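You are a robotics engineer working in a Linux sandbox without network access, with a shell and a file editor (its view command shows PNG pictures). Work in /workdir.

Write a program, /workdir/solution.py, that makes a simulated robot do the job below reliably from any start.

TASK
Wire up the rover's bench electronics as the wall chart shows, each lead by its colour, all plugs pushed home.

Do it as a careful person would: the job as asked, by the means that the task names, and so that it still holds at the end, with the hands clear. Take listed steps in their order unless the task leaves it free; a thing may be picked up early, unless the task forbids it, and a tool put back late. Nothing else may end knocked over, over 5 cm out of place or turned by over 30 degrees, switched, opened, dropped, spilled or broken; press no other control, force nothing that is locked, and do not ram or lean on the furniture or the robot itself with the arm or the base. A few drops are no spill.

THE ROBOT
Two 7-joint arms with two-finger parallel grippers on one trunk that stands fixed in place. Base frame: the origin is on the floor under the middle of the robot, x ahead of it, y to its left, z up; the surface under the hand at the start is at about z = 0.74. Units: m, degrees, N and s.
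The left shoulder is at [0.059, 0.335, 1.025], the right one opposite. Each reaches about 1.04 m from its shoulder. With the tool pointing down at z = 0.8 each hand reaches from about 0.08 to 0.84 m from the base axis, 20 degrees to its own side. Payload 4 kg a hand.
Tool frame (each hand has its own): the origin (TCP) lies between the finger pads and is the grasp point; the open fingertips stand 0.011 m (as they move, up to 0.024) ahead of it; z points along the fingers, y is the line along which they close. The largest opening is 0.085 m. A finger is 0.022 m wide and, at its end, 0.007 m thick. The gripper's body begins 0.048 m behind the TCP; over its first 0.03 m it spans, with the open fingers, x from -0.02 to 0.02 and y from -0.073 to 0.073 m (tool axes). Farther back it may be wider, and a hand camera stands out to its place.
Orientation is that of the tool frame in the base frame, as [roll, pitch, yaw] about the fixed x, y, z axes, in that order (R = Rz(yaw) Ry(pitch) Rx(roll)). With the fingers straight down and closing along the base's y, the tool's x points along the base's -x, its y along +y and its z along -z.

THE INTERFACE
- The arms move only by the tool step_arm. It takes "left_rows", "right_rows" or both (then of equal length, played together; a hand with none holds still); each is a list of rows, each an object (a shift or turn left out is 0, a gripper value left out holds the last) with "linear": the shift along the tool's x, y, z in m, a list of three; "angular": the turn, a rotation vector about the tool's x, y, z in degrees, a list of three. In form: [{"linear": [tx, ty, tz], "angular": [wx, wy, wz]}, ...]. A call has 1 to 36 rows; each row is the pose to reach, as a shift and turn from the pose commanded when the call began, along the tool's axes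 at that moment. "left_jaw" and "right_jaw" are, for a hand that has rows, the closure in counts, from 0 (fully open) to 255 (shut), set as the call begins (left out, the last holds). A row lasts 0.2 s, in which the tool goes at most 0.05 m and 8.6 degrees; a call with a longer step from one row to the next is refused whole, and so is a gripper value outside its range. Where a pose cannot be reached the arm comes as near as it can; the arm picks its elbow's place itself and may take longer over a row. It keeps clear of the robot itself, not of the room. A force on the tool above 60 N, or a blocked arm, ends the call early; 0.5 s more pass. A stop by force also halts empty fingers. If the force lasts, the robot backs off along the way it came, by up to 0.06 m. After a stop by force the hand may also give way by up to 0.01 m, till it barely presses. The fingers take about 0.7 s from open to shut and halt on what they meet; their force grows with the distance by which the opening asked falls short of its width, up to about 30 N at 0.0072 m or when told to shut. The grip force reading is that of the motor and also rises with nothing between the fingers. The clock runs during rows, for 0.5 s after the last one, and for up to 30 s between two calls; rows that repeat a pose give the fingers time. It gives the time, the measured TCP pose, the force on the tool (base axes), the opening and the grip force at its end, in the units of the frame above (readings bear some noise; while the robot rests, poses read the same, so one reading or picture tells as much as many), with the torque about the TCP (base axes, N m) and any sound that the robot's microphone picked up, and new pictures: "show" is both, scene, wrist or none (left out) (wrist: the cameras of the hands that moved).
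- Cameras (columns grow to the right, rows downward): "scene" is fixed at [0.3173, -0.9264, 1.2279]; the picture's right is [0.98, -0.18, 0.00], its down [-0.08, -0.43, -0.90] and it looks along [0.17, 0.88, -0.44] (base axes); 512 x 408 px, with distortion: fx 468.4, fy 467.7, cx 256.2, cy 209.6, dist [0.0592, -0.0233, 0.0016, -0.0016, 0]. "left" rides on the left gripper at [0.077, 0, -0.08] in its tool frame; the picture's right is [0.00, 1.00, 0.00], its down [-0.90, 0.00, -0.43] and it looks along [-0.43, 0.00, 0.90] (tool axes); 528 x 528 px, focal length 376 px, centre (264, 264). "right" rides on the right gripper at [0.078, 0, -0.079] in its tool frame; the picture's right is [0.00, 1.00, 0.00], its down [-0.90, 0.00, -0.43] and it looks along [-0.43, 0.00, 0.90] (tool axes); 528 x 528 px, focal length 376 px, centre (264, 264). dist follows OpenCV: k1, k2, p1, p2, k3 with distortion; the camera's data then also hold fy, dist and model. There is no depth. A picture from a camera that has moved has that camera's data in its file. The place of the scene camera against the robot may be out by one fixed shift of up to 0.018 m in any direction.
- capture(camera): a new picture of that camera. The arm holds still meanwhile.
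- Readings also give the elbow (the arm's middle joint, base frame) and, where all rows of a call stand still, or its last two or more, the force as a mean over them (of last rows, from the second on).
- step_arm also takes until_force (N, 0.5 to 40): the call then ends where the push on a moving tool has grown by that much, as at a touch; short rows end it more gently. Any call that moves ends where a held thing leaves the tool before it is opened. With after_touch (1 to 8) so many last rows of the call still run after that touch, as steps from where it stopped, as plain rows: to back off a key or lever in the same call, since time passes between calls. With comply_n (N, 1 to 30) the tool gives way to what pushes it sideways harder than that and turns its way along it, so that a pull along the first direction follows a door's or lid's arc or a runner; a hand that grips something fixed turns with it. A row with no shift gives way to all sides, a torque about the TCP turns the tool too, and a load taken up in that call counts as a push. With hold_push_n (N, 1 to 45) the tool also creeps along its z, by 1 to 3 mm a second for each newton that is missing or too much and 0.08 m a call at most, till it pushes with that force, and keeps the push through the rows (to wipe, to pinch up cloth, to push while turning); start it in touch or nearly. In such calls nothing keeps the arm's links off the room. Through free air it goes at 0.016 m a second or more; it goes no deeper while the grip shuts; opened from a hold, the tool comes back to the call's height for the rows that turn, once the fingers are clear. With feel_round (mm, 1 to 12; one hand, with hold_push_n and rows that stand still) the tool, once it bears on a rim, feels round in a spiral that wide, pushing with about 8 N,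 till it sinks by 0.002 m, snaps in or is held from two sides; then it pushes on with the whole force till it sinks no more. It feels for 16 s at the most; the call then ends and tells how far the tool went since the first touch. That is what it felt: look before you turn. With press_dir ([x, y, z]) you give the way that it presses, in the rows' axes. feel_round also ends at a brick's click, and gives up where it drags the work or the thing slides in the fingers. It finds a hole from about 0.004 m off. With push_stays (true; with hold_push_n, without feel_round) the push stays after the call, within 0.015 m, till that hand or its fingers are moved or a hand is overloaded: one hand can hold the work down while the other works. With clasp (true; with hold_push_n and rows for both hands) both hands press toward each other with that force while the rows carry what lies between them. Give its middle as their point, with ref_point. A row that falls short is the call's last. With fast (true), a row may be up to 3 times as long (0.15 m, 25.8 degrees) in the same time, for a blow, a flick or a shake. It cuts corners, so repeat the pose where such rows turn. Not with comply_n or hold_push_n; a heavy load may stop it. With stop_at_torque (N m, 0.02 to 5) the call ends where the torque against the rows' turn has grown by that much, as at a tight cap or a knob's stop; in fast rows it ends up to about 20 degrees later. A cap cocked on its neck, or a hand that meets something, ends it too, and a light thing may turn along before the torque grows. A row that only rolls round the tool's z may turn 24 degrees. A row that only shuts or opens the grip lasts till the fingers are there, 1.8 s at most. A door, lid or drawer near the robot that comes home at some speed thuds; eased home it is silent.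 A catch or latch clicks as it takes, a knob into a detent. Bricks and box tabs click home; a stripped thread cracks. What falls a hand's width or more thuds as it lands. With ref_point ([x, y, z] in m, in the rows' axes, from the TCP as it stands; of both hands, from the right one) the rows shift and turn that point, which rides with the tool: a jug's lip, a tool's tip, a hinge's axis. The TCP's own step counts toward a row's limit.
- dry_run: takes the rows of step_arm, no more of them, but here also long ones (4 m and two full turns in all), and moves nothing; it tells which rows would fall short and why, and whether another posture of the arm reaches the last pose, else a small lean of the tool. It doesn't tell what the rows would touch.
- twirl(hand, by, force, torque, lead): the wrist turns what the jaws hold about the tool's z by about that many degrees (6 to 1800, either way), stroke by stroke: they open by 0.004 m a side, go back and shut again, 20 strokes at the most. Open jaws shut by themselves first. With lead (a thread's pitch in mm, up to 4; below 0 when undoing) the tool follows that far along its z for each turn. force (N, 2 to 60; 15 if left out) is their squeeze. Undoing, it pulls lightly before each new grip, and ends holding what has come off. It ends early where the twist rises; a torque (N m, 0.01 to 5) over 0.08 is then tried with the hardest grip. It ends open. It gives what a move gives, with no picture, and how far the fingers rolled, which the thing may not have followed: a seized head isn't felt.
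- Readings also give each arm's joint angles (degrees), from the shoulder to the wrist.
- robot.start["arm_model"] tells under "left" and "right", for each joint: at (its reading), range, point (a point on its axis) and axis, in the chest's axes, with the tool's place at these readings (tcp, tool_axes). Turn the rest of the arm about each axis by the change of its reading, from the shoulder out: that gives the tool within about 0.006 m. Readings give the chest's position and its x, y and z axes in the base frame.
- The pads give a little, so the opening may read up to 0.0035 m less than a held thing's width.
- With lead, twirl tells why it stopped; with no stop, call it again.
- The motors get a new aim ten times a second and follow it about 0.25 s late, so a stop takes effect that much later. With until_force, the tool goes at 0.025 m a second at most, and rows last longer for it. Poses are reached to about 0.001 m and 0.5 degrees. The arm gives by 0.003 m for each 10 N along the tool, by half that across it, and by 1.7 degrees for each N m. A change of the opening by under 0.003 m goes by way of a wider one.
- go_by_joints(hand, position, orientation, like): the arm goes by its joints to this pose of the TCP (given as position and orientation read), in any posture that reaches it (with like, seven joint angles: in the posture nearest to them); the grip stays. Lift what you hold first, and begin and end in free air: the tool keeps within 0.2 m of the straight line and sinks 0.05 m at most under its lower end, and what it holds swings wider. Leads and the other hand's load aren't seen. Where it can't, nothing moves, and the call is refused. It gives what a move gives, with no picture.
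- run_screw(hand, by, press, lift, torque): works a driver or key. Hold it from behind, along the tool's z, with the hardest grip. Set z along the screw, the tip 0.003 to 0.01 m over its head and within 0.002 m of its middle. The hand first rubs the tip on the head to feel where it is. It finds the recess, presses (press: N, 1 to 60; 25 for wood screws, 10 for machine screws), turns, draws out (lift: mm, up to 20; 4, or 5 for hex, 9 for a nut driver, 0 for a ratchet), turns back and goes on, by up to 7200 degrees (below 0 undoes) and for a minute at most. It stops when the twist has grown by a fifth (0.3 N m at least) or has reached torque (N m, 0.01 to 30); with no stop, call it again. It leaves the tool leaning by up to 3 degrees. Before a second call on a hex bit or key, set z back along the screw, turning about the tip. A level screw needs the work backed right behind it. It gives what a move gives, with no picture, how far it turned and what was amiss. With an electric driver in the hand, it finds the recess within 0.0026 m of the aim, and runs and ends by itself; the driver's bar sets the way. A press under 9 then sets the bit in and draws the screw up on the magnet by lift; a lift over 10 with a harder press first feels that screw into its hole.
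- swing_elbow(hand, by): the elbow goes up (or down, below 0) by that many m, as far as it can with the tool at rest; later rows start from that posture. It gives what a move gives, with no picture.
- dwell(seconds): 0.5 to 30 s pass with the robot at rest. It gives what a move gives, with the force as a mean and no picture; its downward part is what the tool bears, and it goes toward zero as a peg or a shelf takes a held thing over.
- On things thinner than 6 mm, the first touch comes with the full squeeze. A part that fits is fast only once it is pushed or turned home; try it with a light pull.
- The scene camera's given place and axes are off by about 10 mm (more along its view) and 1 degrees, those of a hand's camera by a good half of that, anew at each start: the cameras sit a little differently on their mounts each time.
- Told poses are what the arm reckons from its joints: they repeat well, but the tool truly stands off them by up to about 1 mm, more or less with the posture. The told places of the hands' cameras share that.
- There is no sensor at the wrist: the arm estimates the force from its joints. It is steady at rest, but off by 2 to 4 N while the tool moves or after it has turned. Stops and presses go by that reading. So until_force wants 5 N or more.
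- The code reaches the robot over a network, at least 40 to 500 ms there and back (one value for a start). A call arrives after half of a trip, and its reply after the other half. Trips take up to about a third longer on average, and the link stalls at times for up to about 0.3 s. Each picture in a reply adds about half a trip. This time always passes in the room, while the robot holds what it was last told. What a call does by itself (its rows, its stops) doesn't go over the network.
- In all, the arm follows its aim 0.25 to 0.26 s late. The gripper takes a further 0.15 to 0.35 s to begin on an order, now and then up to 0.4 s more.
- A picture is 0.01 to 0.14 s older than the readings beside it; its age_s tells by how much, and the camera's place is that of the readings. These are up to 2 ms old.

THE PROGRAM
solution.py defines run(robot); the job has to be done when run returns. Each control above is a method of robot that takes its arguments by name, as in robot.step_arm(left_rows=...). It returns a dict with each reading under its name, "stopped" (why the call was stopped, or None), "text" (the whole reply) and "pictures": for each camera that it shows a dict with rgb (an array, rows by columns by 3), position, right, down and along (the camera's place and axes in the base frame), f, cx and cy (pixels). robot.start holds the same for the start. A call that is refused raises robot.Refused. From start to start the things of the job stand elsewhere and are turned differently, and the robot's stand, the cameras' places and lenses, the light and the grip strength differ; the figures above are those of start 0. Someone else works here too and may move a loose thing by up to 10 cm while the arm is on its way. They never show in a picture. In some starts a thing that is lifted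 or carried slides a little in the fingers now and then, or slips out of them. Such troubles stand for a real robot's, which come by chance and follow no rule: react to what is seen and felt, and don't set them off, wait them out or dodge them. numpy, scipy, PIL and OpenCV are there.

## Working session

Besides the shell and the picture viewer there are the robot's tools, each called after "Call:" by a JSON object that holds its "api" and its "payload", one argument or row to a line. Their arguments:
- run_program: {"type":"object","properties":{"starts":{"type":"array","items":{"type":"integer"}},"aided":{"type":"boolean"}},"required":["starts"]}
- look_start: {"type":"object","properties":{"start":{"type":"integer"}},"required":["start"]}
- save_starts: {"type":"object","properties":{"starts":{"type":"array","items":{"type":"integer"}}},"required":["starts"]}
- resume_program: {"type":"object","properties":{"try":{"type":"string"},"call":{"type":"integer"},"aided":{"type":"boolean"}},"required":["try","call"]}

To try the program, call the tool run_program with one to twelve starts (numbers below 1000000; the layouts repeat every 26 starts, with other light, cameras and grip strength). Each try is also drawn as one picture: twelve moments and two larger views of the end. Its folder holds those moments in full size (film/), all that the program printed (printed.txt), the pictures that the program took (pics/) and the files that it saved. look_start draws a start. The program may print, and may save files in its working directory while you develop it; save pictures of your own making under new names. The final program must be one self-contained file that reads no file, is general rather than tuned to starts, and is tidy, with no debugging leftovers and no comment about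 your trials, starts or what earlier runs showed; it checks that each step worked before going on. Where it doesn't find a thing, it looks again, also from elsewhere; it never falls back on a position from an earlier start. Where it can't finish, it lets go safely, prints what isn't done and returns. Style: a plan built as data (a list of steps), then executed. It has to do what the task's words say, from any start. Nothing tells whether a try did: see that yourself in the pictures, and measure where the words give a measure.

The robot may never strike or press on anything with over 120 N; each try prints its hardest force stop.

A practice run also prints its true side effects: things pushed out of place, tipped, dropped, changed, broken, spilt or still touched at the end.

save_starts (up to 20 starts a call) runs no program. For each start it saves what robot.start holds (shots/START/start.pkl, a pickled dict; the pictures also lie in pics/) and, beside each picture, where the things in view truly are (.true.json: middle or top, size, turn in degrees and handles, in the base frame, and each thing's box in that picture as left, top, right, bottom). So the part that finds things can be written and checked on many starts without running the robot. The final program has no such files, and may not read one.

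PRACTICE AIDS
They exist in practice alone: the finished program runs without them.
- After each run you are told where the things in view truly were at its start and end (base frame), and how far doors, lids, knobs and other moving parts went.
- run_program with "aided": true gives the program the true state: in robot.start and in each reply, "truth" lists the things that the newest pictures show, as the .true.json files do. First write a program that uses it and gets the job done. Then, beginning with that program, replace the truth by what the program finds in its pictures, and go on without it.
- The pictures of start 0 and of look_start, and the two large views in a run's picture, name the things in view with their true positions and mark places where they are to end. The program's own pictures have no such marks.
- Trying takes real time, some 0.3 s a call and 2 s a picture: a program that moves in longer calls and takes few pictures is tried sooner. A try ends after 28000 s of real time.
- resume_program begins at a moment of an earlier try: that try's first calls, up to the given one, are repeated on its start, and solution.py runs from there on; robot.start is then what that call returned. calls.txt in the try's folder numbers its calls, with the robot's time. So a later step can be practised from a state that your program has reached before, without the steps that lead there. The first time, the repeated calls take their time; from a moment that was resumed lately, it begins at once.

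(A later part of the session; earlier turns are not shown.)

```bash
cd /workdir && cat src/p0_head.py src/p1_view.py src/p2_plug.py
```

```text
"""Wire up the rover's bench electronics as the wall chart shows.

The hand cameras are calibrated on the sockets and the fingers, the chart is read, and the
leads are plugged in one by one, the uppermost first. The plugs lie flat and the sockets face
up, so each plug is gripped at a slant, turned upright in the air and pressed in till it snaps.

A pose is (position, rotation matrix) in the base frame. A plug's frame lies in the middle of
its body's front face, with z toward the metal tip and y across the faces that get gripped.
"""
from collections import Counter
from dataclasses import dataclass, replace
from functools import cache, cached_property, partial
from itertools import islice, permutations, product
from typing import Callable

import cv2
import numpy as np
from scipy import ndimage
from scipy.linalg import block_diag
from scipy.optimize import least_squares
from scipy.spatial.transform import Rotation

X, Y, Z = np.eye(3)
CUBE = np.array(list(product((-1, 1), repeat=3)))
CIRCLE = np.array([(np.cos(a), np.sin(a), 0) for a in np.arange(32) * np.pi / 16])
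SIDE = {"left": 1, "right": -1}

# The bench. Distances along x count from the row of sockets.
TABLE_Z = 0.74
TABLE_RGB = np.array([108.0, 124.0, 126.0])
SOCKET_Z = TABLE_Z + 0.038  # first guess, until the sockets are triangulated
TO_WALL, TO_EDGE = 0.09, 0.32
UNIT_FRONT, UNIT_BACK, UNIT_SIDE = 0.051, 0.042, 0.036
WHEEL_REACH, WHEEL_HEIGHT = 0.085, 0.085
ARCH_Z = 0.965  # plugged-in leads stay below this height
TRAVEL_Z = 1.0
# The robot's beam and mast, and the room beyond both ends of the bench, as boxes.
SURROUNDINGS = [[[-0.2, -0.45, 0], [0.15, 0.45, 0.75]], [[-0.2, -0.06, 0], [0.04, 0.06, 1.6]],
                [[-2, 0.85, 0], [2, 2, 3]], [[-2, -2, 0], [2, -0.9, 3]]]

# The arm, and angles of its first four joints that draw it in, high above the bench.
WRIST_BEHIND, WRIST_REACH, LINK_RADIUS = 0.31, (0.255, 0.73), 0.055
DRAWN_IN = [(0, -22, 0, 112), (0, -40, 0, 112)]

# The hand: where the nearly shut fingertips end, and half their width.
FINGER_TIP, FINGER_HALF = 0.0235, 0.011
MAX_OPENING = 0.0853
# The open pads as the hand camera sees them: x of the far edge, (x, z) of the near corner.
PAD_EDGE_X, PAD_CORNER = -0.011, (0.010, 0.0083)

# Lead colours: lowest and highest hue in degrees, least saturation.
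COLOURS = {
    "red": (-14, 13, 0.48),
    "orange": (14, 34, 0.50),
    "yellow": (40, 70, 0.52),
    "green": (100, 155, 0.30),
    "blue": (209, 235, 0.36),
    "purple": (250, 300, 0.30),
}
GOLD_HUE = 44.5  # a gold housing lies below this hue, a yellow lead above it


@dataclass(frozen=True)
class Shape:
    """Measures of a plug's body, and the length of its metal tip."""
    width: float
    height: float
    length: float
    rounding: float
    tip: float

    @property
    def period(self):
        """Degrees of roll after which the body looks the same."""
        return 90 if self.width == self.height else 180

    def corners(self, inset=0):
        half = np.array([self.height, self.width, self.length]) / 2 - inset
        return CUBE * half - Z * self.length / 2


BARREL = Shape(0.0158, 0.0158, 0.0294, 0.0022, 0.0095)
USB = Shape(0.0179, 0.015, 0.030, 0.0015, 0.0125)
BOOT_LENGTH, BOOT_RADII = 0.01, (0.005, 0.003)


class Setback(Exception):
    """A step did not work out; the robot looks again and retries."""


# ---------------------------------------------------------------- geometry

def turned(vector):
    return Rotation.from_rotvec(vector).as_matrix()


def turn_of(matrix):
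    return Rotation.from_matrix(matrix).as_rotvec()


def about(axis, degrees):
    return turned(np.radians(degrees) * axis)


def unit(vector):
    return vector / np.linalg.norm(vector, axis=-1, keepdims=True)


def heading(vector):
    return np.degrees(np.arctan2(vector[1], vector[0]))


def wrapped(degrees):
    return (degrees + 180) % 360 - 180


def tool_rotation(yaw=0, lean=0, roll=0):
    """Fingers pointing down, raised by lean toward the heading yaw, rolled about themselves."""
    return Rotation.from_euler("ZYZ", [yaw, 180 - lean, roll], degrees=True).as_matrix()


def lying(yaw, dip=0, roll=0):
    """Rotation of a plug that points to the heading yaw; with no dip or roll its x is down."""
    return Rotation.from_euler("ZYZ", [yaw, 90 + dip, roll], degrees=True).as_matrix()


def swing(origin, goal):
    """The least turn that takes one direction to another."""
    normal = np.cross(origin, goal)
    sine = np.linalg.norm(normal)
    return normal * np.arctan2(sine, origin @ goal) / max(sine, 1e-9)


def shifted(pose, shift):
    return pose[0] + shift, pose[1]


def twist(origin, goal, spin=0):
    """The roll (rad) between two rotations; a spin of 1 or -1 sets which way round it goes."""
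    roll = turn_of((turned(swing(origin[:, 2], goal[:, 2])) @ origin).T @ goal)[2]
    return roll + 2 * np.pi * spin * (roll * spin < 0)


def blend(origin, goal, spin=0):
    """Poses on the way to the goal, with the fingers swinging over and rolling at once."""
    (p0, r0), (p1, r1) = origin, goal
    over, roll = swing(r0[:, 2], r1[:, 2]), twist(r0, r1, spin)
    count = 1 + int(4 * np.hypot(np.linalg.norm(over), roll))
    return [(p0 + part * (p1 - p0), turned(part * over) @ r0 @ turned(part * roll * Z))
            for part in np.linspace(0, 1, count + 1)[1:]]


def subdivided(poses, shift, turn):
    """Poses after the first, filled in so that no step exceeds shift (m) or turn (degrees)."""
    steps = []
    for (p0, r0), (p1, r1) in zip(poses, poses[1:]):
        spin = turn_of(r0.T @ r1)
        count = max(1, np.linalg.norm(p1 - p0) / shift, np.degrees(np.linalg.norm(spin)) / turn)
        for part in np.linspace(0, 1, int(np.ceil(count)) + 1)[1:]:
            steps.append((p0 + part * (p1 - p0), r0 @ turned(part * spin)))
    return steps


def box_distance(points, boxes):
    """From each point to the nearest box; negative inside."""
    beyond = np.maximum(boxes[:, 0] - points[..., None, :], points[..., None, :] - boxes[:, 1])
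    return (np.linalg.norm(beyond.clip(0), axis=-1) + np.minimum(beyond.max(-1), 0)).min(-1)
# ---------------------------------------------------------------- pictures

def sample(image, pixels):
    return ndimage.map_coordinates(image, [pixels[..., 1], pixels[..., 0]], output=float,
                                   order=1, mode="nearest")


def grown(mask, radius):
    disc = cv2.getStructuringElement(cv2.MORPH_ELLIPSE, (2 * radius + 1,) * 2)
    return cv2.dilate(mask.astype(np.uint8), disc) > 0


class View:
    """A hand camera's picture, with the error of its mount and its colour cast taken out."""

    def __init__(self, picture, mount=np.zeros(6), gains=np.ones(3)):
        told = np.column_stack([picture["right"], picture["down"], picture["along"]])
        self.origin = picture["position"] + told @ mount[:3]
        self.axes = told @ turned(mount[3:])
        self.focal, self.centre = picture["f"], np.array([picture["cx"], picture["cy"]])
        self.rgb, self.gains = picture["rgb"], gains
        self.chroma, self.mask = cache(self.chroma), cache(self.mask)

    def project(self, points):
        local = (points - self.origin) @ self.axes
        return self.centre + self.focal * local[..., :2] / np.maximum(local[..., 2:], 0.005)

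    def scale(self, points):
        """Pixels a metre at these points."""
        return self.focal / np.maximum((points - self.origin) @ self.axes[:, 2], 0.005)

    def rays(self, pixels):
        return (pixels - self.centre) / self.focal @ self.axes[:, :2].T + self.axes[:, 2]

    def on_level(self, pixels, z):
        rays = self.rays(pixels)
        return self.origin + rays * (z - self.origin[2]) / np.minimum(rays[..., 2:], -0.01)

    def shows(self, pixels, margin=3):
        size = np.array(self.rgb.shape[1::-1])
        return ((pixels >= margin) & (pixels < size - margin)).all(-1)

    def hull(self, points):
        """Mask of the convex body that the points span."""
        mask = np.zeros(self.rgb.shape[:2], np.uint8)
        outline = cv2.convexHull(self.project(points).round().astype(np.int32))
        return cv2.fillConvexPoly(mask, outline, 1) > 0

    @cached_property
    def grey(self):
        return cv2.GaussianBlur(self.rgb.astype(np.float32).mean(2), (0, 0), 0.6)

    @cached_property
    def hsv(self):
        smooth = cv2.GaussianBlur((self.rgb * self.gains).astype(np.float32), (0, 0), 0.7)
        return cv2.split(cv2.cvtColor(smooth, cv2.COLOR_RGB2HSV))

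    def chroma(self, colour):
        """How much of the colour each pixel holds."""
        hue = np.radians(np.mean(COLOURS[colour][:2]) - np.array([0, 120, 240]))
        return cv2.GaussianBlur(self.rgb @ (self.gains * np.cos(hue)), (0, 0), 0.7)

    def mask(self, colour):
        low, high, least = COLOURS[colour]
        hue, saturation, value = self.hsv
        return ((hue - low) % 360 < high - low) & (saturation > least) & (saturation * value > 14)


def sight_sockets(view):
    """Dark holes with a light rim in a plain surface, as (pixel, shape of the plug that fits)."""
    radii = {BARREL: np.full(32, 0.003),
             USB: 1 / np.maximum(abs(CIRCLE[:, 0]) / 0.0043, abs(CIRCLE[:, 1]) / 0.0064)}

    def ring(middle, radius):
        return sample(view.grey, view.project(middle + CIRCLE * radius[..., None]))

    found = []
    for level in (14, 19, 25, 33, 43, 55, 70, 90):
        dark = (view.grey < level).astype(np.uint8)
        for contour in cv2.findContours(dark, cv2.RETR_LIST, cv2.CHAIN_APPROX_NONE)[0]:
            if not 5 <= len(contour) <= 200:
                continue
            outline = view.on_level(contour[:, 0], SOCKET_Z)
            middle, (depth, width, _) = outline.mean(0), np.ptp(outline, axis=0)
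            if not (0.002 < depth < 0.012 and 0.002 < width < 0.016):
                continue
            if any(np.linalg.norm(middle - other) < 0.005 for other, _ in found):
                continue
            shape = USB if width > 0.009 else BARREL
            radius = radii[shape]
            hole = ring(middle, 0.4 * radius)
            rim = ring(middle, radius + [[0], [0.0005], [0.001]]).max(0)
            around = ring(middle, radius + [[0.003], [0.0045], [0.006]])
            contrast = np.median(rim) - hole.mean()
            if (contrast < 15 or rim.min() - hole.max() < 0.4 * contrast
                    or around.std() > 0.12 * contrast or hole.mean() > 0.85 * around.mean()
                    or not view.shows(view.project(middle + 0.009 * CIRCLE)).all()):
                continue
            offsets = np.linspace(-0.002, 0.001, 61)
            for _ in range(3):
                profiles = ring(middle, radius + offsets[:, None])
                edges = offsets[np.argmax(profiles > (profiles.max(0) + hole.mean()) / 2, 0)]
                middle = middle + 1.8 * (CIRCLE * edges[:, None]).mean(0)
            found.append((middle, shape))
    return [(view.project(middle), shape) for middle, shape in found]


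def sight_pads(views):
    """For each open finger: pixels along its pad's far edge, and the row of its near corner."""
    brightest = np.max([view.grey for view in views], 0)
    limit = 0.45 * np.median(brightest[250:450, 200:330])

    def dark_length(profile):
        dark, light = profile[:2].mean(), profile[-2:].mean()
        return np.clip((light - profile) / max(light - dark, 1), 0, 1).sum() - 0.5

    pads = {}
    for side in (-1, 1):
        half = brightest[:, ::-side][:, :250]
        labels, _ = ndimage.label(ndimage.binary_opening(half[:, :240] < limit, np.ones((3, 3))))
        finger = labels == 1 + np.bincount(labels[400:].ravel())[1:].argmax()
        top, inner = np.argmax(finger.any(1)), 239 - np.argmax(finger[:, ::-1], 1)
        edge = np.array([(inner[v] - 3 + dark_length(half[v, inner[v] - 3:inner[v] + 5]), v)
                         for v in range(top + 72, min(top + 120, len(half)), 4)])
        if side > 0:
            edge[:, 0] = brightest.shape[1] - 1 - edge[:, 0]
        upper = np.argmax(finger, 0)
        corner = np.median([upper[u] + 3 - dark_length(half[upper[u] + 3:upper[u] - 5:-1, u])
                            for u in range(inner[top + 6] - 16, inner[top + 6] - 5)])
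        pads[side] = edge, corner
    return pads


def pad_errors(view, tool, pads):
    """Pixels by which the pads are seen off where the view expects them."""
    position, rotation = tool
    errors = []
    for side, (edge, corner) in pads.items():
        y = side * MAX_OPENING / 2
        marks = np.array([[PAD_EDGE_X, y, 0], [PAD_EDGE_X, y, -0.02],
                          [PAD_CORNER[0], y + side * 0.003, PAD_CORNER[1]]])
        near, far, tip = view.project(position + marks @ rotation.T)
        along = unit(far - near)
        errors += [np.median((edge - near) @ [along[1], -along[0]]), tip[1] - corner]
    return errors


def sight_wiring(view):
    """Colours of the lines that leave the chart's terminals, from left to right."""
    names = list(COLOURS)
    labels = sum((index + 1) * view.mask(name) for index, name in enumerate(names))
    if view.axes[1, 0] > 0:
        labels = labels[:, ::-1]
    votes = Counter()
    for row in labels:
        runs = np.split(row, np.flatnonzero(np.diff(row)) + 1)
        lines = tuple(names[run[0] - 1] for run in runs if run[0] and 2 <= len(run) <= 14)
        if set(Counter(lines).values()) == {2}:
            votes[lines] += 1
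    steady = [lines for lines, count in votes.items() if count >= 5]
    return max(steady, key=lambda lines: (len(lines), votes[lines]), default=())


def lies_over(upper, lower):
    """How many pixels of one lead's mask interrupt the other lead's cable."""
    labels, _ = ndimage.label(lower, np.ones((3, 3)))
    pieces = [labels == label for label in np.unique(labels[lower & grown(upper, 3)])]
    touched = sum(grown(piece, 7).astype(int) for piece in pieces if piece.sum() > 25)
    return int(((touched >= 2) & upper).sum())
# ---------------------------------------------------------------- plugs

# How far a fit may move a plug: along (m) and about (rad) its x, y and z.
LOOSE = (0.01, 0.01, 0.01, 0.4, 0.4, 0.5)
FLAT = (0.0001, 0.01, 0.01, 0.4, 0.002, 0.002)
GRIPPED = (0.001, 0.0003, 0.0008, 0.003, 0.04, 0.02)
PINNED = (0.0003, 0.0003, 0.0003, 0.01, 0.01, 0.01)


@dataclass(frozen=True, eq=False)
class Plug:
    colour: str
    shape: Shape
    position: np.ndarray
    rotation: np.ndarray
    match: float = 0.0  # the share of its outline that the pictures bear out

    def place(self, points):
        return self.position + points @ self.rotation.T

    def along(self, distances):
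        return self.place(np.multiply.outer(distances, Z))

    @property
    def middle(self):
        return self.along(-self.shape.length / 2)

    @property
    def lowest(self):
        shape = self.shape
        return min(self.place(shape.corners(shape.rounding))[:, 2].min() - shape.rounding,
                   self.along([shape.tip, -shape.length - BOOT_LENGTH])[:, 2].min() - 0.002)

    @property
    def yaw(self):
        return heading(self.rotation[:, 2])

    @property
    def dip(self):
        return -np.degrees(np.arcsin(self.rotation[2, 2].clip(-1, 1)))

    @property
    def roll(self):
        roll, period = heading(self.rotation[2] * [-1, 1, 0]), self.shape.period
        return (roll + period / 2) % period - period / 2

    @property
    def on_edge(self):
        return self.shape is USB and abs(self.roll) > 47

    def nudged(self, change):
        """Shifted along, and turned about, its own axes through its middle."""
        rotation = self.rotation @ turned(change[3:])
        front = self.middle + self.rotation @ change[:3] + rotation[:, 2] * self.shape.length / 2
        return replace(self, position=front, rotation=rotation)

    def carried(self, origin, goal):
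        """Where it gets to when the tool that holds it goes from one pose to another."""
        turn = goal[1] @ origin[1].T
        return replace(self, position=goal[0] + turn @ (self.position - origin[0]),
                       rotation=turn @ self.rotation)


def outline(plug, view):
    """Points inside the plug, their depth under its outline, and the outline's normals."""
    shape, scale = plug.shape, view.scale(plug.middle)

    def part(points, depth):
        """Marks along the outline of a convex part, and how far outside it a pixel lies."""
        flat = view.project(plug.place(points))
        ring = cv2.convexHull(flat.astype(np.float32), returnPoints=False)[:, 0]
        sides = flat[np.roll(ring, -1)] - flat[ring]
        normals = unit(sides) @ [[0, -1], [1, 0]]
        counts = (np.linalg.norm(sides, axis=1) / (0.0015 * scale)).astype(int)
        marks = np.vstack([np.linspace([*points[a], depth, *normal], [*points[b], depth, *normal], count)
                           for a, b, normal, count in zip(ring, np.roll(ring, -1), normals, counts)])
        return marks, lambda at: ((at[:, None] - flat[ring]) * normals).sum(-1).max(1) / scale - depth

    def cone(*rings):
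        return np.vstack([radius * CIRCLE - (shape.length + back) * Z for back, radius in rings])

    body, off_body = part(shape.corners(shape.rounding), shape.rounding)
    boot, off_boot = part(cone((0, BOOT_RADII[0]), (BOOT_LENGTH, BOOT_RADII[1])), 0)
    _, off_cable = part(cone((BOOT_LENGTH, 0.002), (BOOT_LENGTH + 0.015, 0.005)), 0)
    points, depths, normals = np.split(np.vstack([body, boot]), [3, 4], 1)
    pixels = view.project(plug.place(points)) + normals * depths * scale
    seen = np.r_[off_boot(pixels[:len(body)]), off_body(pixels[len(body):])] > 0.001
    seen &= (off_cable(pixels) > 0.0005) & view.shows(pixels)
    return points[seen], depths[seen, 0], normals[seen]


def colour_edges(view, colour, pixels, normals, reach):
    """Where the colour ends along each normal, and whether it ends clearly there."""
    offsets = np.arange(-reach - 2, reach + 2.1, 0.5)
    lines = pixels[:, None] + normals[:, None] * offsets[:, None]
    amount = sample(view.chroma(colour), lines)
    purity = amount / (sample(view.hsv[2], lines) + 20)
    fall = purity[:, :-6] - purity[:, 6:]
    best = np.argmax(fall * np.exp(-(offsets[3:-3] / reach) ** 2), 1)
    between = offsets[1:] - 0.25
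    weights = (-np.diff(amount)).clip(1e-6) * (abs(between - offsets[best + 3, None]) < 2)
    edges = pixels + normals * (weights @ between / weights.sum(1))[:, None]
    return edges, fall[np.arange(len(best)), best] > 0.06


def fit_plug(guess, views, slack):
    """Lay the plug's outline onto the edges of its colour; slack bounds the change of pose.

    Each picture may be off by a pixel or so, and shade may make the plug look narrower in it.
    """
    views = [view for view in views if view.shows(view.project(guess.middle), 10)]

    def misses(change):
        plug = guess.nudged(change)
        rows = [change / slack, [min(0, plug.lowest - TABLE_Z) / 0.0005]]
        for view, points, depths, normals, edges in marks:
            places = plug.place(points)
            rows.append(((view.project(places) - edges) * normals).sum(1)
                        + depths * view.scale(places))
        return np.concatenate(rows)

    def flaw_effects(normals):
        return np.column_stack([normals, normals[:, 0] ** 2])

    change, flaws = np.zeros(6), np.zeros((len(views), 3))
    for reach in (0.006, 0.004, 0.003, 0.002, 0.0015):
        plug, marks, count = guess.nudged(change), [], 0
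        for view, flaw in zip(views, flaws):
            points, depths, normals = outline(plug, view)
            scale = view.scale(plug.middle)
            outward = depths * scale + flaw_effects(normals) @ flaw
            pixels = view.project(plug.place(points)) + normals * outward[:, None]
            edges, clear = colour_edges(view, plug.colour, pixels, normals, max(2, reach * scale))
            marks.append((view, points[clear], depths[clear], normals[clear], edges[clear]))
            count += len(points)
        effects = block_diag(np.zeros((7, 0)), *(flaw_effects(mark[3]) for mark in marks))
        damping = np.diag(np.r_[np.zeros(6), np.ones(flaws.size)])
        for _ in range(3):
            plain = misses(change)
            errors = plain + effects @ flaws.ravel()
            slopes = np.column_stack([(misses(change + 1e-5 * step) - plain) / 1e-5
                                      for step in np.eye(6)] + [effects])
            weighted = slopes.T * np.r_[np.ones(7), 1 / (1 + (errors[7:] / (400 * reach)) ** 2)]
            solution = np.linalg.solve(weighted @ slopes + damping, -weighted @ plain)
            change, flaws = change + solution[:6], solution[6:].reshape(-1, 3)
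    errors = (misses(change) + effects @ flaws.ravel())[7:]
    match = np.exp(-errors ** 2).sum() / max(count, 1) - 0.002 * (flaws ** 2).sum()
    return replace(guess.nudged(change), match=match)


def fit_loose(guess, views):
    """The best fit over the ways in which a plug may lie; flat on the mat wins a near tie."""
    def turned_to(*angles):
        return guess.nudged(np.r_[0, 0, 0, turn_of(guess.rotation.T @ lying(*angles))])

    dips = {0, 25 * round(guess.dip / 25) or 25}
    fits = [fit_plug(turned_to(guess.yaw, dip, roll), views, LOOSE)
            for dip in dips for roll in range(0, guess.shape.period, 45)]
    best = max(fits, key=lambda plug: plug.match - 0.0002 * abs(plug.roll) - 0.001 * abs(plug.dip))
    position = np.r_[best.position[:2], TABLE_Z + best.shape.height / 2]
    flat = fit_plug(replace(best, position=position, rotation=lying(best.yaw)), views, FLAT)
    return flat if flat.match > best.match - 0.03 else best


def fit_held(expected, view):
    """The plug between the fingers; it may have slid or pivoted on the pads."""
    best = fit_plug(expected, [view], GRIPPED)
    if best.match < 0.7:
        for across, pivot in product((-0.005, 0, 0.005), (-0.3, 0, 0.3)):
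            slid = fit_plug(expected.nudged(np.r_[across, 0, 0, 0, pivot, 0]), [view], GRIPPED)
            if slid.match > max(0.65, best.match + 0.12):
                best = slid
    return best if best.match > 0.45 else expected


def cable_beside(plug, view):
    """Whether another lead runs where the fingertips come down."""
    probes = np.array(list(product([0.005], (-0.02, -0.016, -0.012, 0.012, 0.016, 0.02),
                                   np.arange(-0.03, 0, 0.003))))
    pixels = view.project(plug.position + probes @ lying(plug.yaw, plug.dip).T)
    cables = np.any([view.mask(colour) for colour in COLOURS if colour != plug.colour], 0)
    return sample(cables, pixels).sum() > 2


def guess_plugs(colour, shape, views, ignored):
    """Rough poses for the thick parts of a lead; ignored(view) masks what else has its colour."""
    back = -shape.length / 2
    inside = [(0, y, z) for y in (-0.005, 0.005) for z in (-0.011, 0, 0.011)]
    inside += [(0, 0, back - z) for z in (0.004, 0.007, 0.01, 0.013, 0.016, 0.02)]
    beside = [(0, y, z) for y in (-0.014, 0.014) for z in (-0.022, -0.01, 0.01)] + [(0, 0, 0.022)]
    signs = np.r_[np.ones(len(inside)), -np.ones(len(beside))]
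    angles = np.array(list(product(range(0, 360, 10), (0, 30, -30, 60))))
    rotations = np.array([lying(*pair) for pair in angles])
    probes = np.array(inside + beside) @ rotations.transpose(0, 2, 1)
    heights = np.arange(0.008, 0.07, 0.005)
    handicap = 2 * heights[:, None] + 0.002 * abs(angles[:, 1])
    evidence = [np.where(ignored(view), 0, 2.0 * view.mask(colour) - 1) for view in views]
    guesses = []
    for view, signed in zip(views, evidence):
        thickness = ndimage.distance_transform_edt(np.pad(signed > 0, 1))[1:-1, 1:-1]
        pixels = np.argwhere(thickness > 2)[:, ::-1]
        sizes = sample(thickness, pixels) / view.scale(view.on_level(pixels, TABLE_Z + 0.008))
        cores = np.zeros(signed.shape, np.uint8)
        cores[tuple(pixels[sizes > 0.0058].T[::-1])] = 1
        for pixel in cv2.connectedComponentsWithStats(cores)[3][1:]:
            middles = np.array([view.on_level(pixel, TABLE_Z + height) for height in heights])
            total, witnesses = 0, 0
            for other, other_signed in zip(views, evidence):
                places = other.project(middles[:, None, None] + probes)
                votes = sample(other_signed, places) * other.shows(places)
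                total, witnesses = total + votes @ signs, witnesses + abs(votes).sum(-1)
            scores = total / np.maximum(witnesses, len(signs)) - handicap
            level, turn = np.unravel_index(scores.argmax(), scores.shape)
            front = middles[level] - back * rotations[turn][:, 2]
            guesses.append(Plug(colour, shape, front, rotations[turn], scores.max()))
    return distinct(guess for guess in guesses if guess.match > 0.1)


def distinct(plugs):
    """The plugs, best match first, without those that lie where a better one does."""
    kept = []
    for plug in sorted(plugs, key=lambda plug: -plug.match):
        if all(np.linalg.norm(plug.middle - other.middle) > 0.015 for other in kept):
            kept.append(plug)
    return kept
```

```bash
cd /workdir && cat src/p3_bench.py src/p4_arm.py
```

```text
# ---------------------------------------------------------------- the bench

@dataclass(eq=False)
class Socket:
    position: np.ndarray
    shape: Shape
    colour: str = ""
    filled: bool = False


def calibrate(shots):
    """Adjust camera mounts and sockets together; shots are (hand, picture, tool pose), jaws open."""
    views = [View(picture) for _, picture, _ in shots]
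    sightings = [(index, pixel, shape, view.on_level(pixel, SOCKET_Z))
                 for index, view in enumerate(views) for pixel, shape in sight_sockets(view)]
    if not sightings:
        raise Setback("no sockets in sight")
    row_x = np.median([place[0] for *_, place in sightings])
    sightings = sorted((s for s in sightings if abs(s[3][0] - row_x) < 0.025), key=lambda s: -s[3][1])
    indices, pixels, shapes, places = (np.array(column) for column in zip(*sightings))
    groups = np.r_[0, np.cumsum(-np.diff(places[:, 1]) > 0.02)]
    pads = {hand: sight_pads([view for view, shot in zip(views, shots) if shot[0] == hand])
            for hand in SIDE}

    def unpack(values):
        return dict(zip(SIDE, values[:12].reshape(2, 6))), values[12:].reshape(-1, 3)

    def misses(values):
        mounts, points = unpack(values)
        seen, pad_misses = np.zeros_like(pixels), {hand: [] for hand in SIDE}
        for index, (hand, picture, tool) in enumerate(shots):
            view = View(picture, mounts[hand])
            seen[indices == index] = view.project(points[groups[indices == index]])
            pad_misses[hand].append(pad_errors(view, tool, pads[hand]))
        return np.concatenate([(seen - pixels).ravel() / 0.5,
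                               *(np.mean(rows, 0) / 0.5 for rows in pad_misses.values()),
                               values[:12] / np.tile(np.repeat([0.005, 0.007], 3), 2),
                               (points[:, 2] - SOCKET_Z) / 0.02])

    first = [np.median(places[groups == group], 0) for group in range(groups[-1] + 1)]
    fit = least_squares(misses, np.r_[np.zeros(12), np.ravel(first)], loss="soft_l1",
                        x_scale=0.001, max_nfev=40)
    mounts, points = unpack(fit.x)
    sound = abs(fit.fun[:pixels.size]).reshape(-1, 2).max(1) < 4
    votes = [Counter(shapes[sound & (groups == group)]) for group in range(len(points))]
    return mounts, [Socket(point, vote.most_common(1)[0][0])
                    for point, vote in zip(points, votes) if sum(vote.values()) >= 2]


def white_balance(views, sockets):
    """Channel gains that give the mat in front of the sockets its known colour."""
    spots = np.array([[socket.position[0] - ahead, socket.position[1], TABLE_Z]
                      for socket in sockets for ahead in np.arange(0.09, 0.28, 0.005)])
    colours = []
    for view in views:
        pixels = view.project(spots)
        columns, rows = pixels[view.shows(pixels) & (pixels[:, 1] < 300)].astype(int).T
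        colours += list(view.rgb[rows, columns])
    return TABLE_RGB / np.median(colours, 0)


class Bench:
    """The row of sockets, from left to right, and what stands in the hands' way."""

    def __init__(self, sockets):
        self.sockets = sockets
        places = np.array([socket.position for socket in sockets])
        self.x, self.y = np.median(places[:, 0]), (places[0, 1] + places[-1, 1]) / 2
        self.yaw = -np.degrees(np.polyfit(places[:, 1], places[:, 0], 1)[0])
        self.units = [[[x - UNIT_FRONT, y - UNIT_SIDE, TABLE_Z], [x + UNIT_BACK, y + UNIT_SIDE, z]]
                      for x, y, z in places]
        x, y, _ = places[0]
        self.fixtures = self.units + SURROUNDINGS + [
            [[x - UNIT_FRONT, y + UNIT_SIDE, TABLE_Z],
             [x + UNIT_BACK, y + WHEEL_REACH, TABLE_Z + WHEEL_HEIGHT]],
            [[self.x - TO_EDGE, -2, 0], [2, 2, TABLE_Z]],
            [[self.x + TO_WALL, -2, 0], [2, 2, 3]]]

    def of(self, colour, filled):
        return [s for s in self.sockets if s.colour == colour and s.filled == filled]

    def standing(self):
        """Boxes around the plugs that are in."""
        return [s.position + np.array([[-0.011, -0.011, 0], [0.011, 0.011, 0.05]])
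                for s in self.sockets if s.filled]

    def obstacles(self, loose=(), arches=False):
        """Boxes as (low corner, high corner); arches adds the room that the cables take up."""
        boxes = self.fixtures + self.standing()
        for plug in loose:
            boxes += [[point - 0.008, point + 0.008] for point in plug.along([-0.007, -0.022])]
        if arches:
            boxes.append([[self.x - TO_EDGE, -2, 0], [2, 2, ARCH_Z - 0.03]])
        return np.array(boxes)

    def lookalikes(self, colour, view):
        """Mask of what may have a lead's colour without being a loose plug."""
        pixels = np.indices(view.rgb.shape[1::-1]).T
        mask = view.on_level(pixels, TABLE_Z + 0.06)[..., 0] > self.x + TO_WALL
        coloured = view.mask(colour)
        for low, high in np.array(self.units + self.standing()):
            region = view.hull(np.where(CUBE < 0, low, high))
            if (coloured & region).sum() > 0.15 * region.sum():
                mask |= grown(region, 3)
        return mask

    def loose_plugs(self, colour, views):
        shape = next(socket.shape for socket in self.sockets if socket.colour == colour)
        guesses = guess_plugs(colour, shape, views, partial(self.lookalikes, colour))
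        fits = [fit_loose(guess, views) for guess in guesses[:4]]
        return distinct(plug for plug in fits if plug.match > 0.5)[:len(self.of(colour, False))]
# ---------------------------------------------------------------- the arms

def hand_spheres(opening):
    """Rows of (x, y, z, radius) in the tool frame that cover the gripper and its camera."""
    half = opening / 2
    side = [(x, half + 0.0035, z, 0.0035) for x in (-0.0075, 0.0075) for z in (0.02, 0.009, -0.002)]
    side += [(0, half + 0.017, -0.026, 0.016), (0, 0.045, -0.068, 0.021), (0.055, 0.028, -0.165, 0.02)]
    middle = [(0, 0, -0.088, 0.04), (0, 0, -0.13, 0.046), (0, 0, -0.19, 0.046), (0, 0, -0.25, 0.05),
              (0.085, 0, -0.097, 0.024), (-0.045, 0, -0.11, 0.02)]
    return np.vstack([side, np.multiply(side, [1, -1, 1, 1]), middle])


def hand_clearance(poses, opening, boxes):
    """The least gap between the hand at these poses and the boxes."""
    spheres = hand_spheres(opening)
    centres = np.array([position + spheres[:, :3] @ rotation.T for position, rotation in poses])
    return (box_distance(centres, boxes) - spheres[:, 3]).min()


class Chain:
    """Kinematics of one arm, for many postures at once (angles in radians)."""

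    def __init__(self, start, hand):
        model = start["arm_model"][hand]
        chest, axes = np.array(start["chest position"]), np.array(start["chest axes"])
        self.zero = np.radians(model["at"])
        self.low, self.high = np.radians(model["range"]).T
        self.points = np.array(model["point"]) @ axes + chest
        self.axes = unit(np.array(model["axis"]) @ axes)
        self.tcp = np.array(model["tcp"]) @ axes + chest
        self.tool = turned(turn_of((np.array(model["tool_axes"]) @ axes).T))

    def forward(self, postures):
        """Tool positions, tool rotations, and the places and axes of the joints."""
        turn, shift = np.tile(np.eye(3), (len(postures), 1, 1)), 0
        points, axes = [], []
        for point, axis, angles in zip(self.points, self.axes, (postures - self.zero).T):
            points.append(turn @ point + shift)
            axes.append(turn @ axis)
            turn = turn @ turned(np.outer(angles, axis))
            shift = points[-1] - turn @ point
        return turn @ self.tcp + shift, turn @ self.tool, np.stack(points, 1), np.stack(axes, 1)

    def solve(self, postures, pose, rounds):
        """Least joint motion toward the pose: the postures, their misses and their joints' places."""
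        for remaining in range(rounds, -1, -1):
            tcp, tool, points, axes = self.forward(postures)
            error = np.hstack([pose[0] - tcp, 0.3 * turn_of(pose[1] @ tool.transpose(0, 2, 1))])
            if remaining:
                slopes = np.concatenate([np.cross(axes, tcp[:, None] - points), 0.3 * axes], 2)
                gram = slopes.transpose(0, 2, 1) @ slopes + 1e-4 * np.eye(6)
                move = (slopes @ np.linalg.solve(gram, error[..., None]))[..., 0]
                move /= np.maximum(1, 2 * abs(move).max(1, keepdims=True))
                postures = np.clip(postures + move, self.low, self.high)
        return postures, np.linalg.norm(error, axis=1), points

    def spans(self, poses):
        """Whether the wrist is neither too near the shoulder nor too far from it."""
        wrists = np.array([position - WRIST_BEHIND * rotation[:, 2] for position, rotation in poses])
        reach = np.linalg.norm(wrists - self.points[1], axis=1)
        return WRIST_REACH[0] < reach.min() and reach.max() < WRIST_REACH[1]

    def margins(self, postures, poses, boxes):
        """Degrees to spare along the poses, for each first posture; gaps count 2 mm a degree."""
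        spare = np.full(len(postures), 24.0)
        for pose in subdivided(poses[:1] + poses, 0.05, 15):
            postures, miss, points = self.solve(postures, pose, 2)
            room = np.degrees(np.minimum(postures - self.low, self.high - postures))
            spare = np.min([spare, (room * [1, 1, 1, 4, 1, 2, 1]).min(1), 30 - 1e4 * miss,
                            1.3 * np.degrees(abs(postures[:, 5])), 14 + 80 * (points[:, 3, 2] - 1),
                            500 * (box_distance(points[:, 3:6], boxes).min(1) - LINK_RADIUS)], 0)
        return spare


class Link:
    """The robot, with its latest readings and a count of the snaps that it has heard."""

    def __init__(self, robot):
        self.robot, self.readings = robot, robot.start
        self.snaps = 0

    def call(self, control, **arguments):
        try:
            reply = getattr(self.robot, control)(**arguments)
        except self.robot.Refused as refusal:
            raise Setback(f"{control} was refused: {refusal}") from refusal
        if "left_position" in reply:
            self.readings = reply
        self.snaps += "snap" in str(reply.get("heard"))
        return reply

    def move(self, paths, stride=0.045, **options):
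        """Take each arm through its list of poses; gives the last reply."""
        steps = {arm: subdivided([arm.pose] + poses, stride, 7.6) for arm, poses in paths.items()}
        count = max(map(len, steps.values())) + ("show" in options)
        steps = {arm: poses + poses[-1:] * (count - len(poses)) for arm, poses in steps.items()}
        origins, show = {arm: arm.pose for arm in paths}, options.pop("show", "none")
        for first in range(0, count, 36):
            rows = {arm.hand + "_rows": as_rows(origins[arm], poses[first:first + 36])
                    for arm, poses in steps.items()}
            reply = self.call("step_arm", **rows, **options,
                              show=show if first + 36 >= count else "none")
            if reply["stopped"]:
                break
            origins = {arm: poses[first:first + 36][-1] for arm, poses in steps.items()}
        return reply


def as_rows(origin, poses):
    position, rotation = origin
    return [{"linear": ((p - position) @ rotation).tolist(),
             "angular": np.degrees(turn_of(rotation.T @ r)).tolist()} for p, r in poses]


class Arm:
    def __init__(self, link, hand):
        self.link, self.hand = link, hand
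        self.chain = Chain(link.robot.start, hand)
        self.mount, self.gains = np.zeros(6), np.ones(3)
        self.random = np.random.default_rng(0)

    def reading(self, name):
        return np.array(self.link.readings[f"{self.hand}_{name}"])

    @property
    def pose(self):
        angles = self.reading("orientation")
        return self.reading("position"), Rotation.from_euler("xyz", angles, degrees=True).as_matrix()

    @property
    def posture(self):
        return np.radians(self.reading("joint angles"))

    @property
    def opening(self):
        return float(self.reading("width"))

    def jaw(self, opening):
        """The argument of step_arm that asks for this opening."""
        return {self.hand + "_jaw": int(np.clip(255 - 3000 * opening, 0, 255))}

    def feel(self, poses, **options):
        """Go through the poses as far as the hand gets."""
        return self.link.move({self: poses}, **options)

    def follow(self, poses, **options):
        """Go through the poses, and check that the hand got there."""
        for way in (poses, poses[-1:]):
            reply = self.feel(way, **options)
            (position, rotation), (goal, wanted) = self.pose, poses[-1]
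            miss = np.linalg.norm(position - goal) + 0.15 * np.linalg.norm(turn_of(rotation.T @ wanted))
            if reply["stopped"] or miss > 0.06:
                break
            if miss < 0.008:
                return reply
        raise Setback(reply["stopped"] or f"the {self.hand} hand fell short")

    def set_opening(self, opening):
        self.feel([self.pose], **self.jaw(opening))

    def view_from(self, poses, **options):
        reply = self.follow(poses, show="wrist", **options)
        return View(reply["pictures"][self.hand], self.mount, self.gains)

    def view(self):
        reply = self.link.call("capture", camera=self.hand)
        return View(reply["pictures"][self.hand], self.mount, self.gains)

    def can_follow(self, poses):
        reply = self.link.call("dry_run", **{self.hand + "_rows": as_rows(self.pose, poses[:36])})
        return "fall short" not in reply["text"]

    def approach(self, poses, bench):
        """A function that takes the arm to the first pose, fit to follow the rest; or None."""
        boxes, cables = bench.obstacles(), bench.obstacles(arches=True)
        for spin in (1, -1):
            way = blend(self.pose, poses[0], spin)
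            if (hand_clearance(way, MAX_OPENING, cables) > 0
                    and self.chain.margins(self.posture[None], [self.pose] + way + poses, boxes) > 14):
                return partial(self.follow, way)
        seeds = self.random.uniform(self.chain.low, self.chain.high, (150, 7))
        seeds[:, 1] = abs(seeds[:, 1])
        seeds *= [0.45, 0.5, 0.55, 0.8, 0.8, 0.8, 0.8]
        postures, miss, _ = self.chain.solve(seeds, poses[0], 20)
        postures = postures[miss < 0.001]
        if not len(postures):
            return None
        spare = self.chain.margins(postures, poses, boxes)
        awkward = abs(postures - self.posture).max(1) + abs(postures[:, 0]) + abs(postures[:, 2])
        best = np.argmax(spare - 1.5 * awkward)
        return partial(self.swing_to, postures[best], cables) if spare[best] > 7 else None

    def swing_to(self, goal, boxes):
        """Go to a posture by the joints, drawing the arm in on the way if it needs the room."""
        def gap(route):
            sweep = np.vstack([np.linspace(*leg, 20)[1:] for leg in zip([self.posture] + route, route)])
            positions, rotations, points, _ = self.chain.forward(sweep)
            return min(hand_clearance(zip(positions, rotations), MAX_OPENING, boxes), 0.035,
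                       box_distance(points[:, 3:6], boxes).min() - LINK_RADIUS)

        routes = [[goal]]
        for drawn_in in np.radians(DRAWN_IN):
            first, last = np.r_[drawn_in, self.posture[4:]], np.r_[drawn_in, goal[4:]]
            routes += [[first, goal], [last, goal], [(first + last) / 2, goal], [first, last, goal]]
        for posture in max(routes, key=lambda route: gap(route) - 0.003 * len(route)):
            self.turn_joints(posture)

    def turn_joints(self, goal):
        """One straight move of the joints, in as many calls as keep the tool near a line."""
        sweep = np.linspace(self.posture, goal, 13)
        if abs(sweep[0] - goal).max() < 0.01:
            return
        positions, rotations, _, _ = self.chain.forward(sweep)
        stray = np.linalg.norm(positions - np.linspace(positions[0], positions[-1], 13), axis=1)
        if stray.max() > 0.16 or positions[:, 2].min() < positions[[0, -1], 2].min() - 0.035:
            self.turn_joints(sweep[6])
            self.turn_joints(goal)
            return
        angles = Rotation.from_matrix(rotations[-1]).as_euler("xyz", degrees=True)
        reply = self.link.call("go_by_joints", hand=self.hand, position=positions[-1].tolist(),
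                               orientation=angles.tolist(), like=np.degrees(goal).tolist())
        if reply["stopped"]:
            raise Setback(reply["stopped"])

    def park(self, bench):
        goal = np.r_[np.radians(DRAWN_IN[0]), self.posture[4:]]
        goal[0] = np.radians(25) * SIDE[self.hand] * self.chain.axes[0, 2]
        if abs(goal - self.posture).max() > 0.2:
            self.swing_to(goal, bench.obstacles(arches=True))
```

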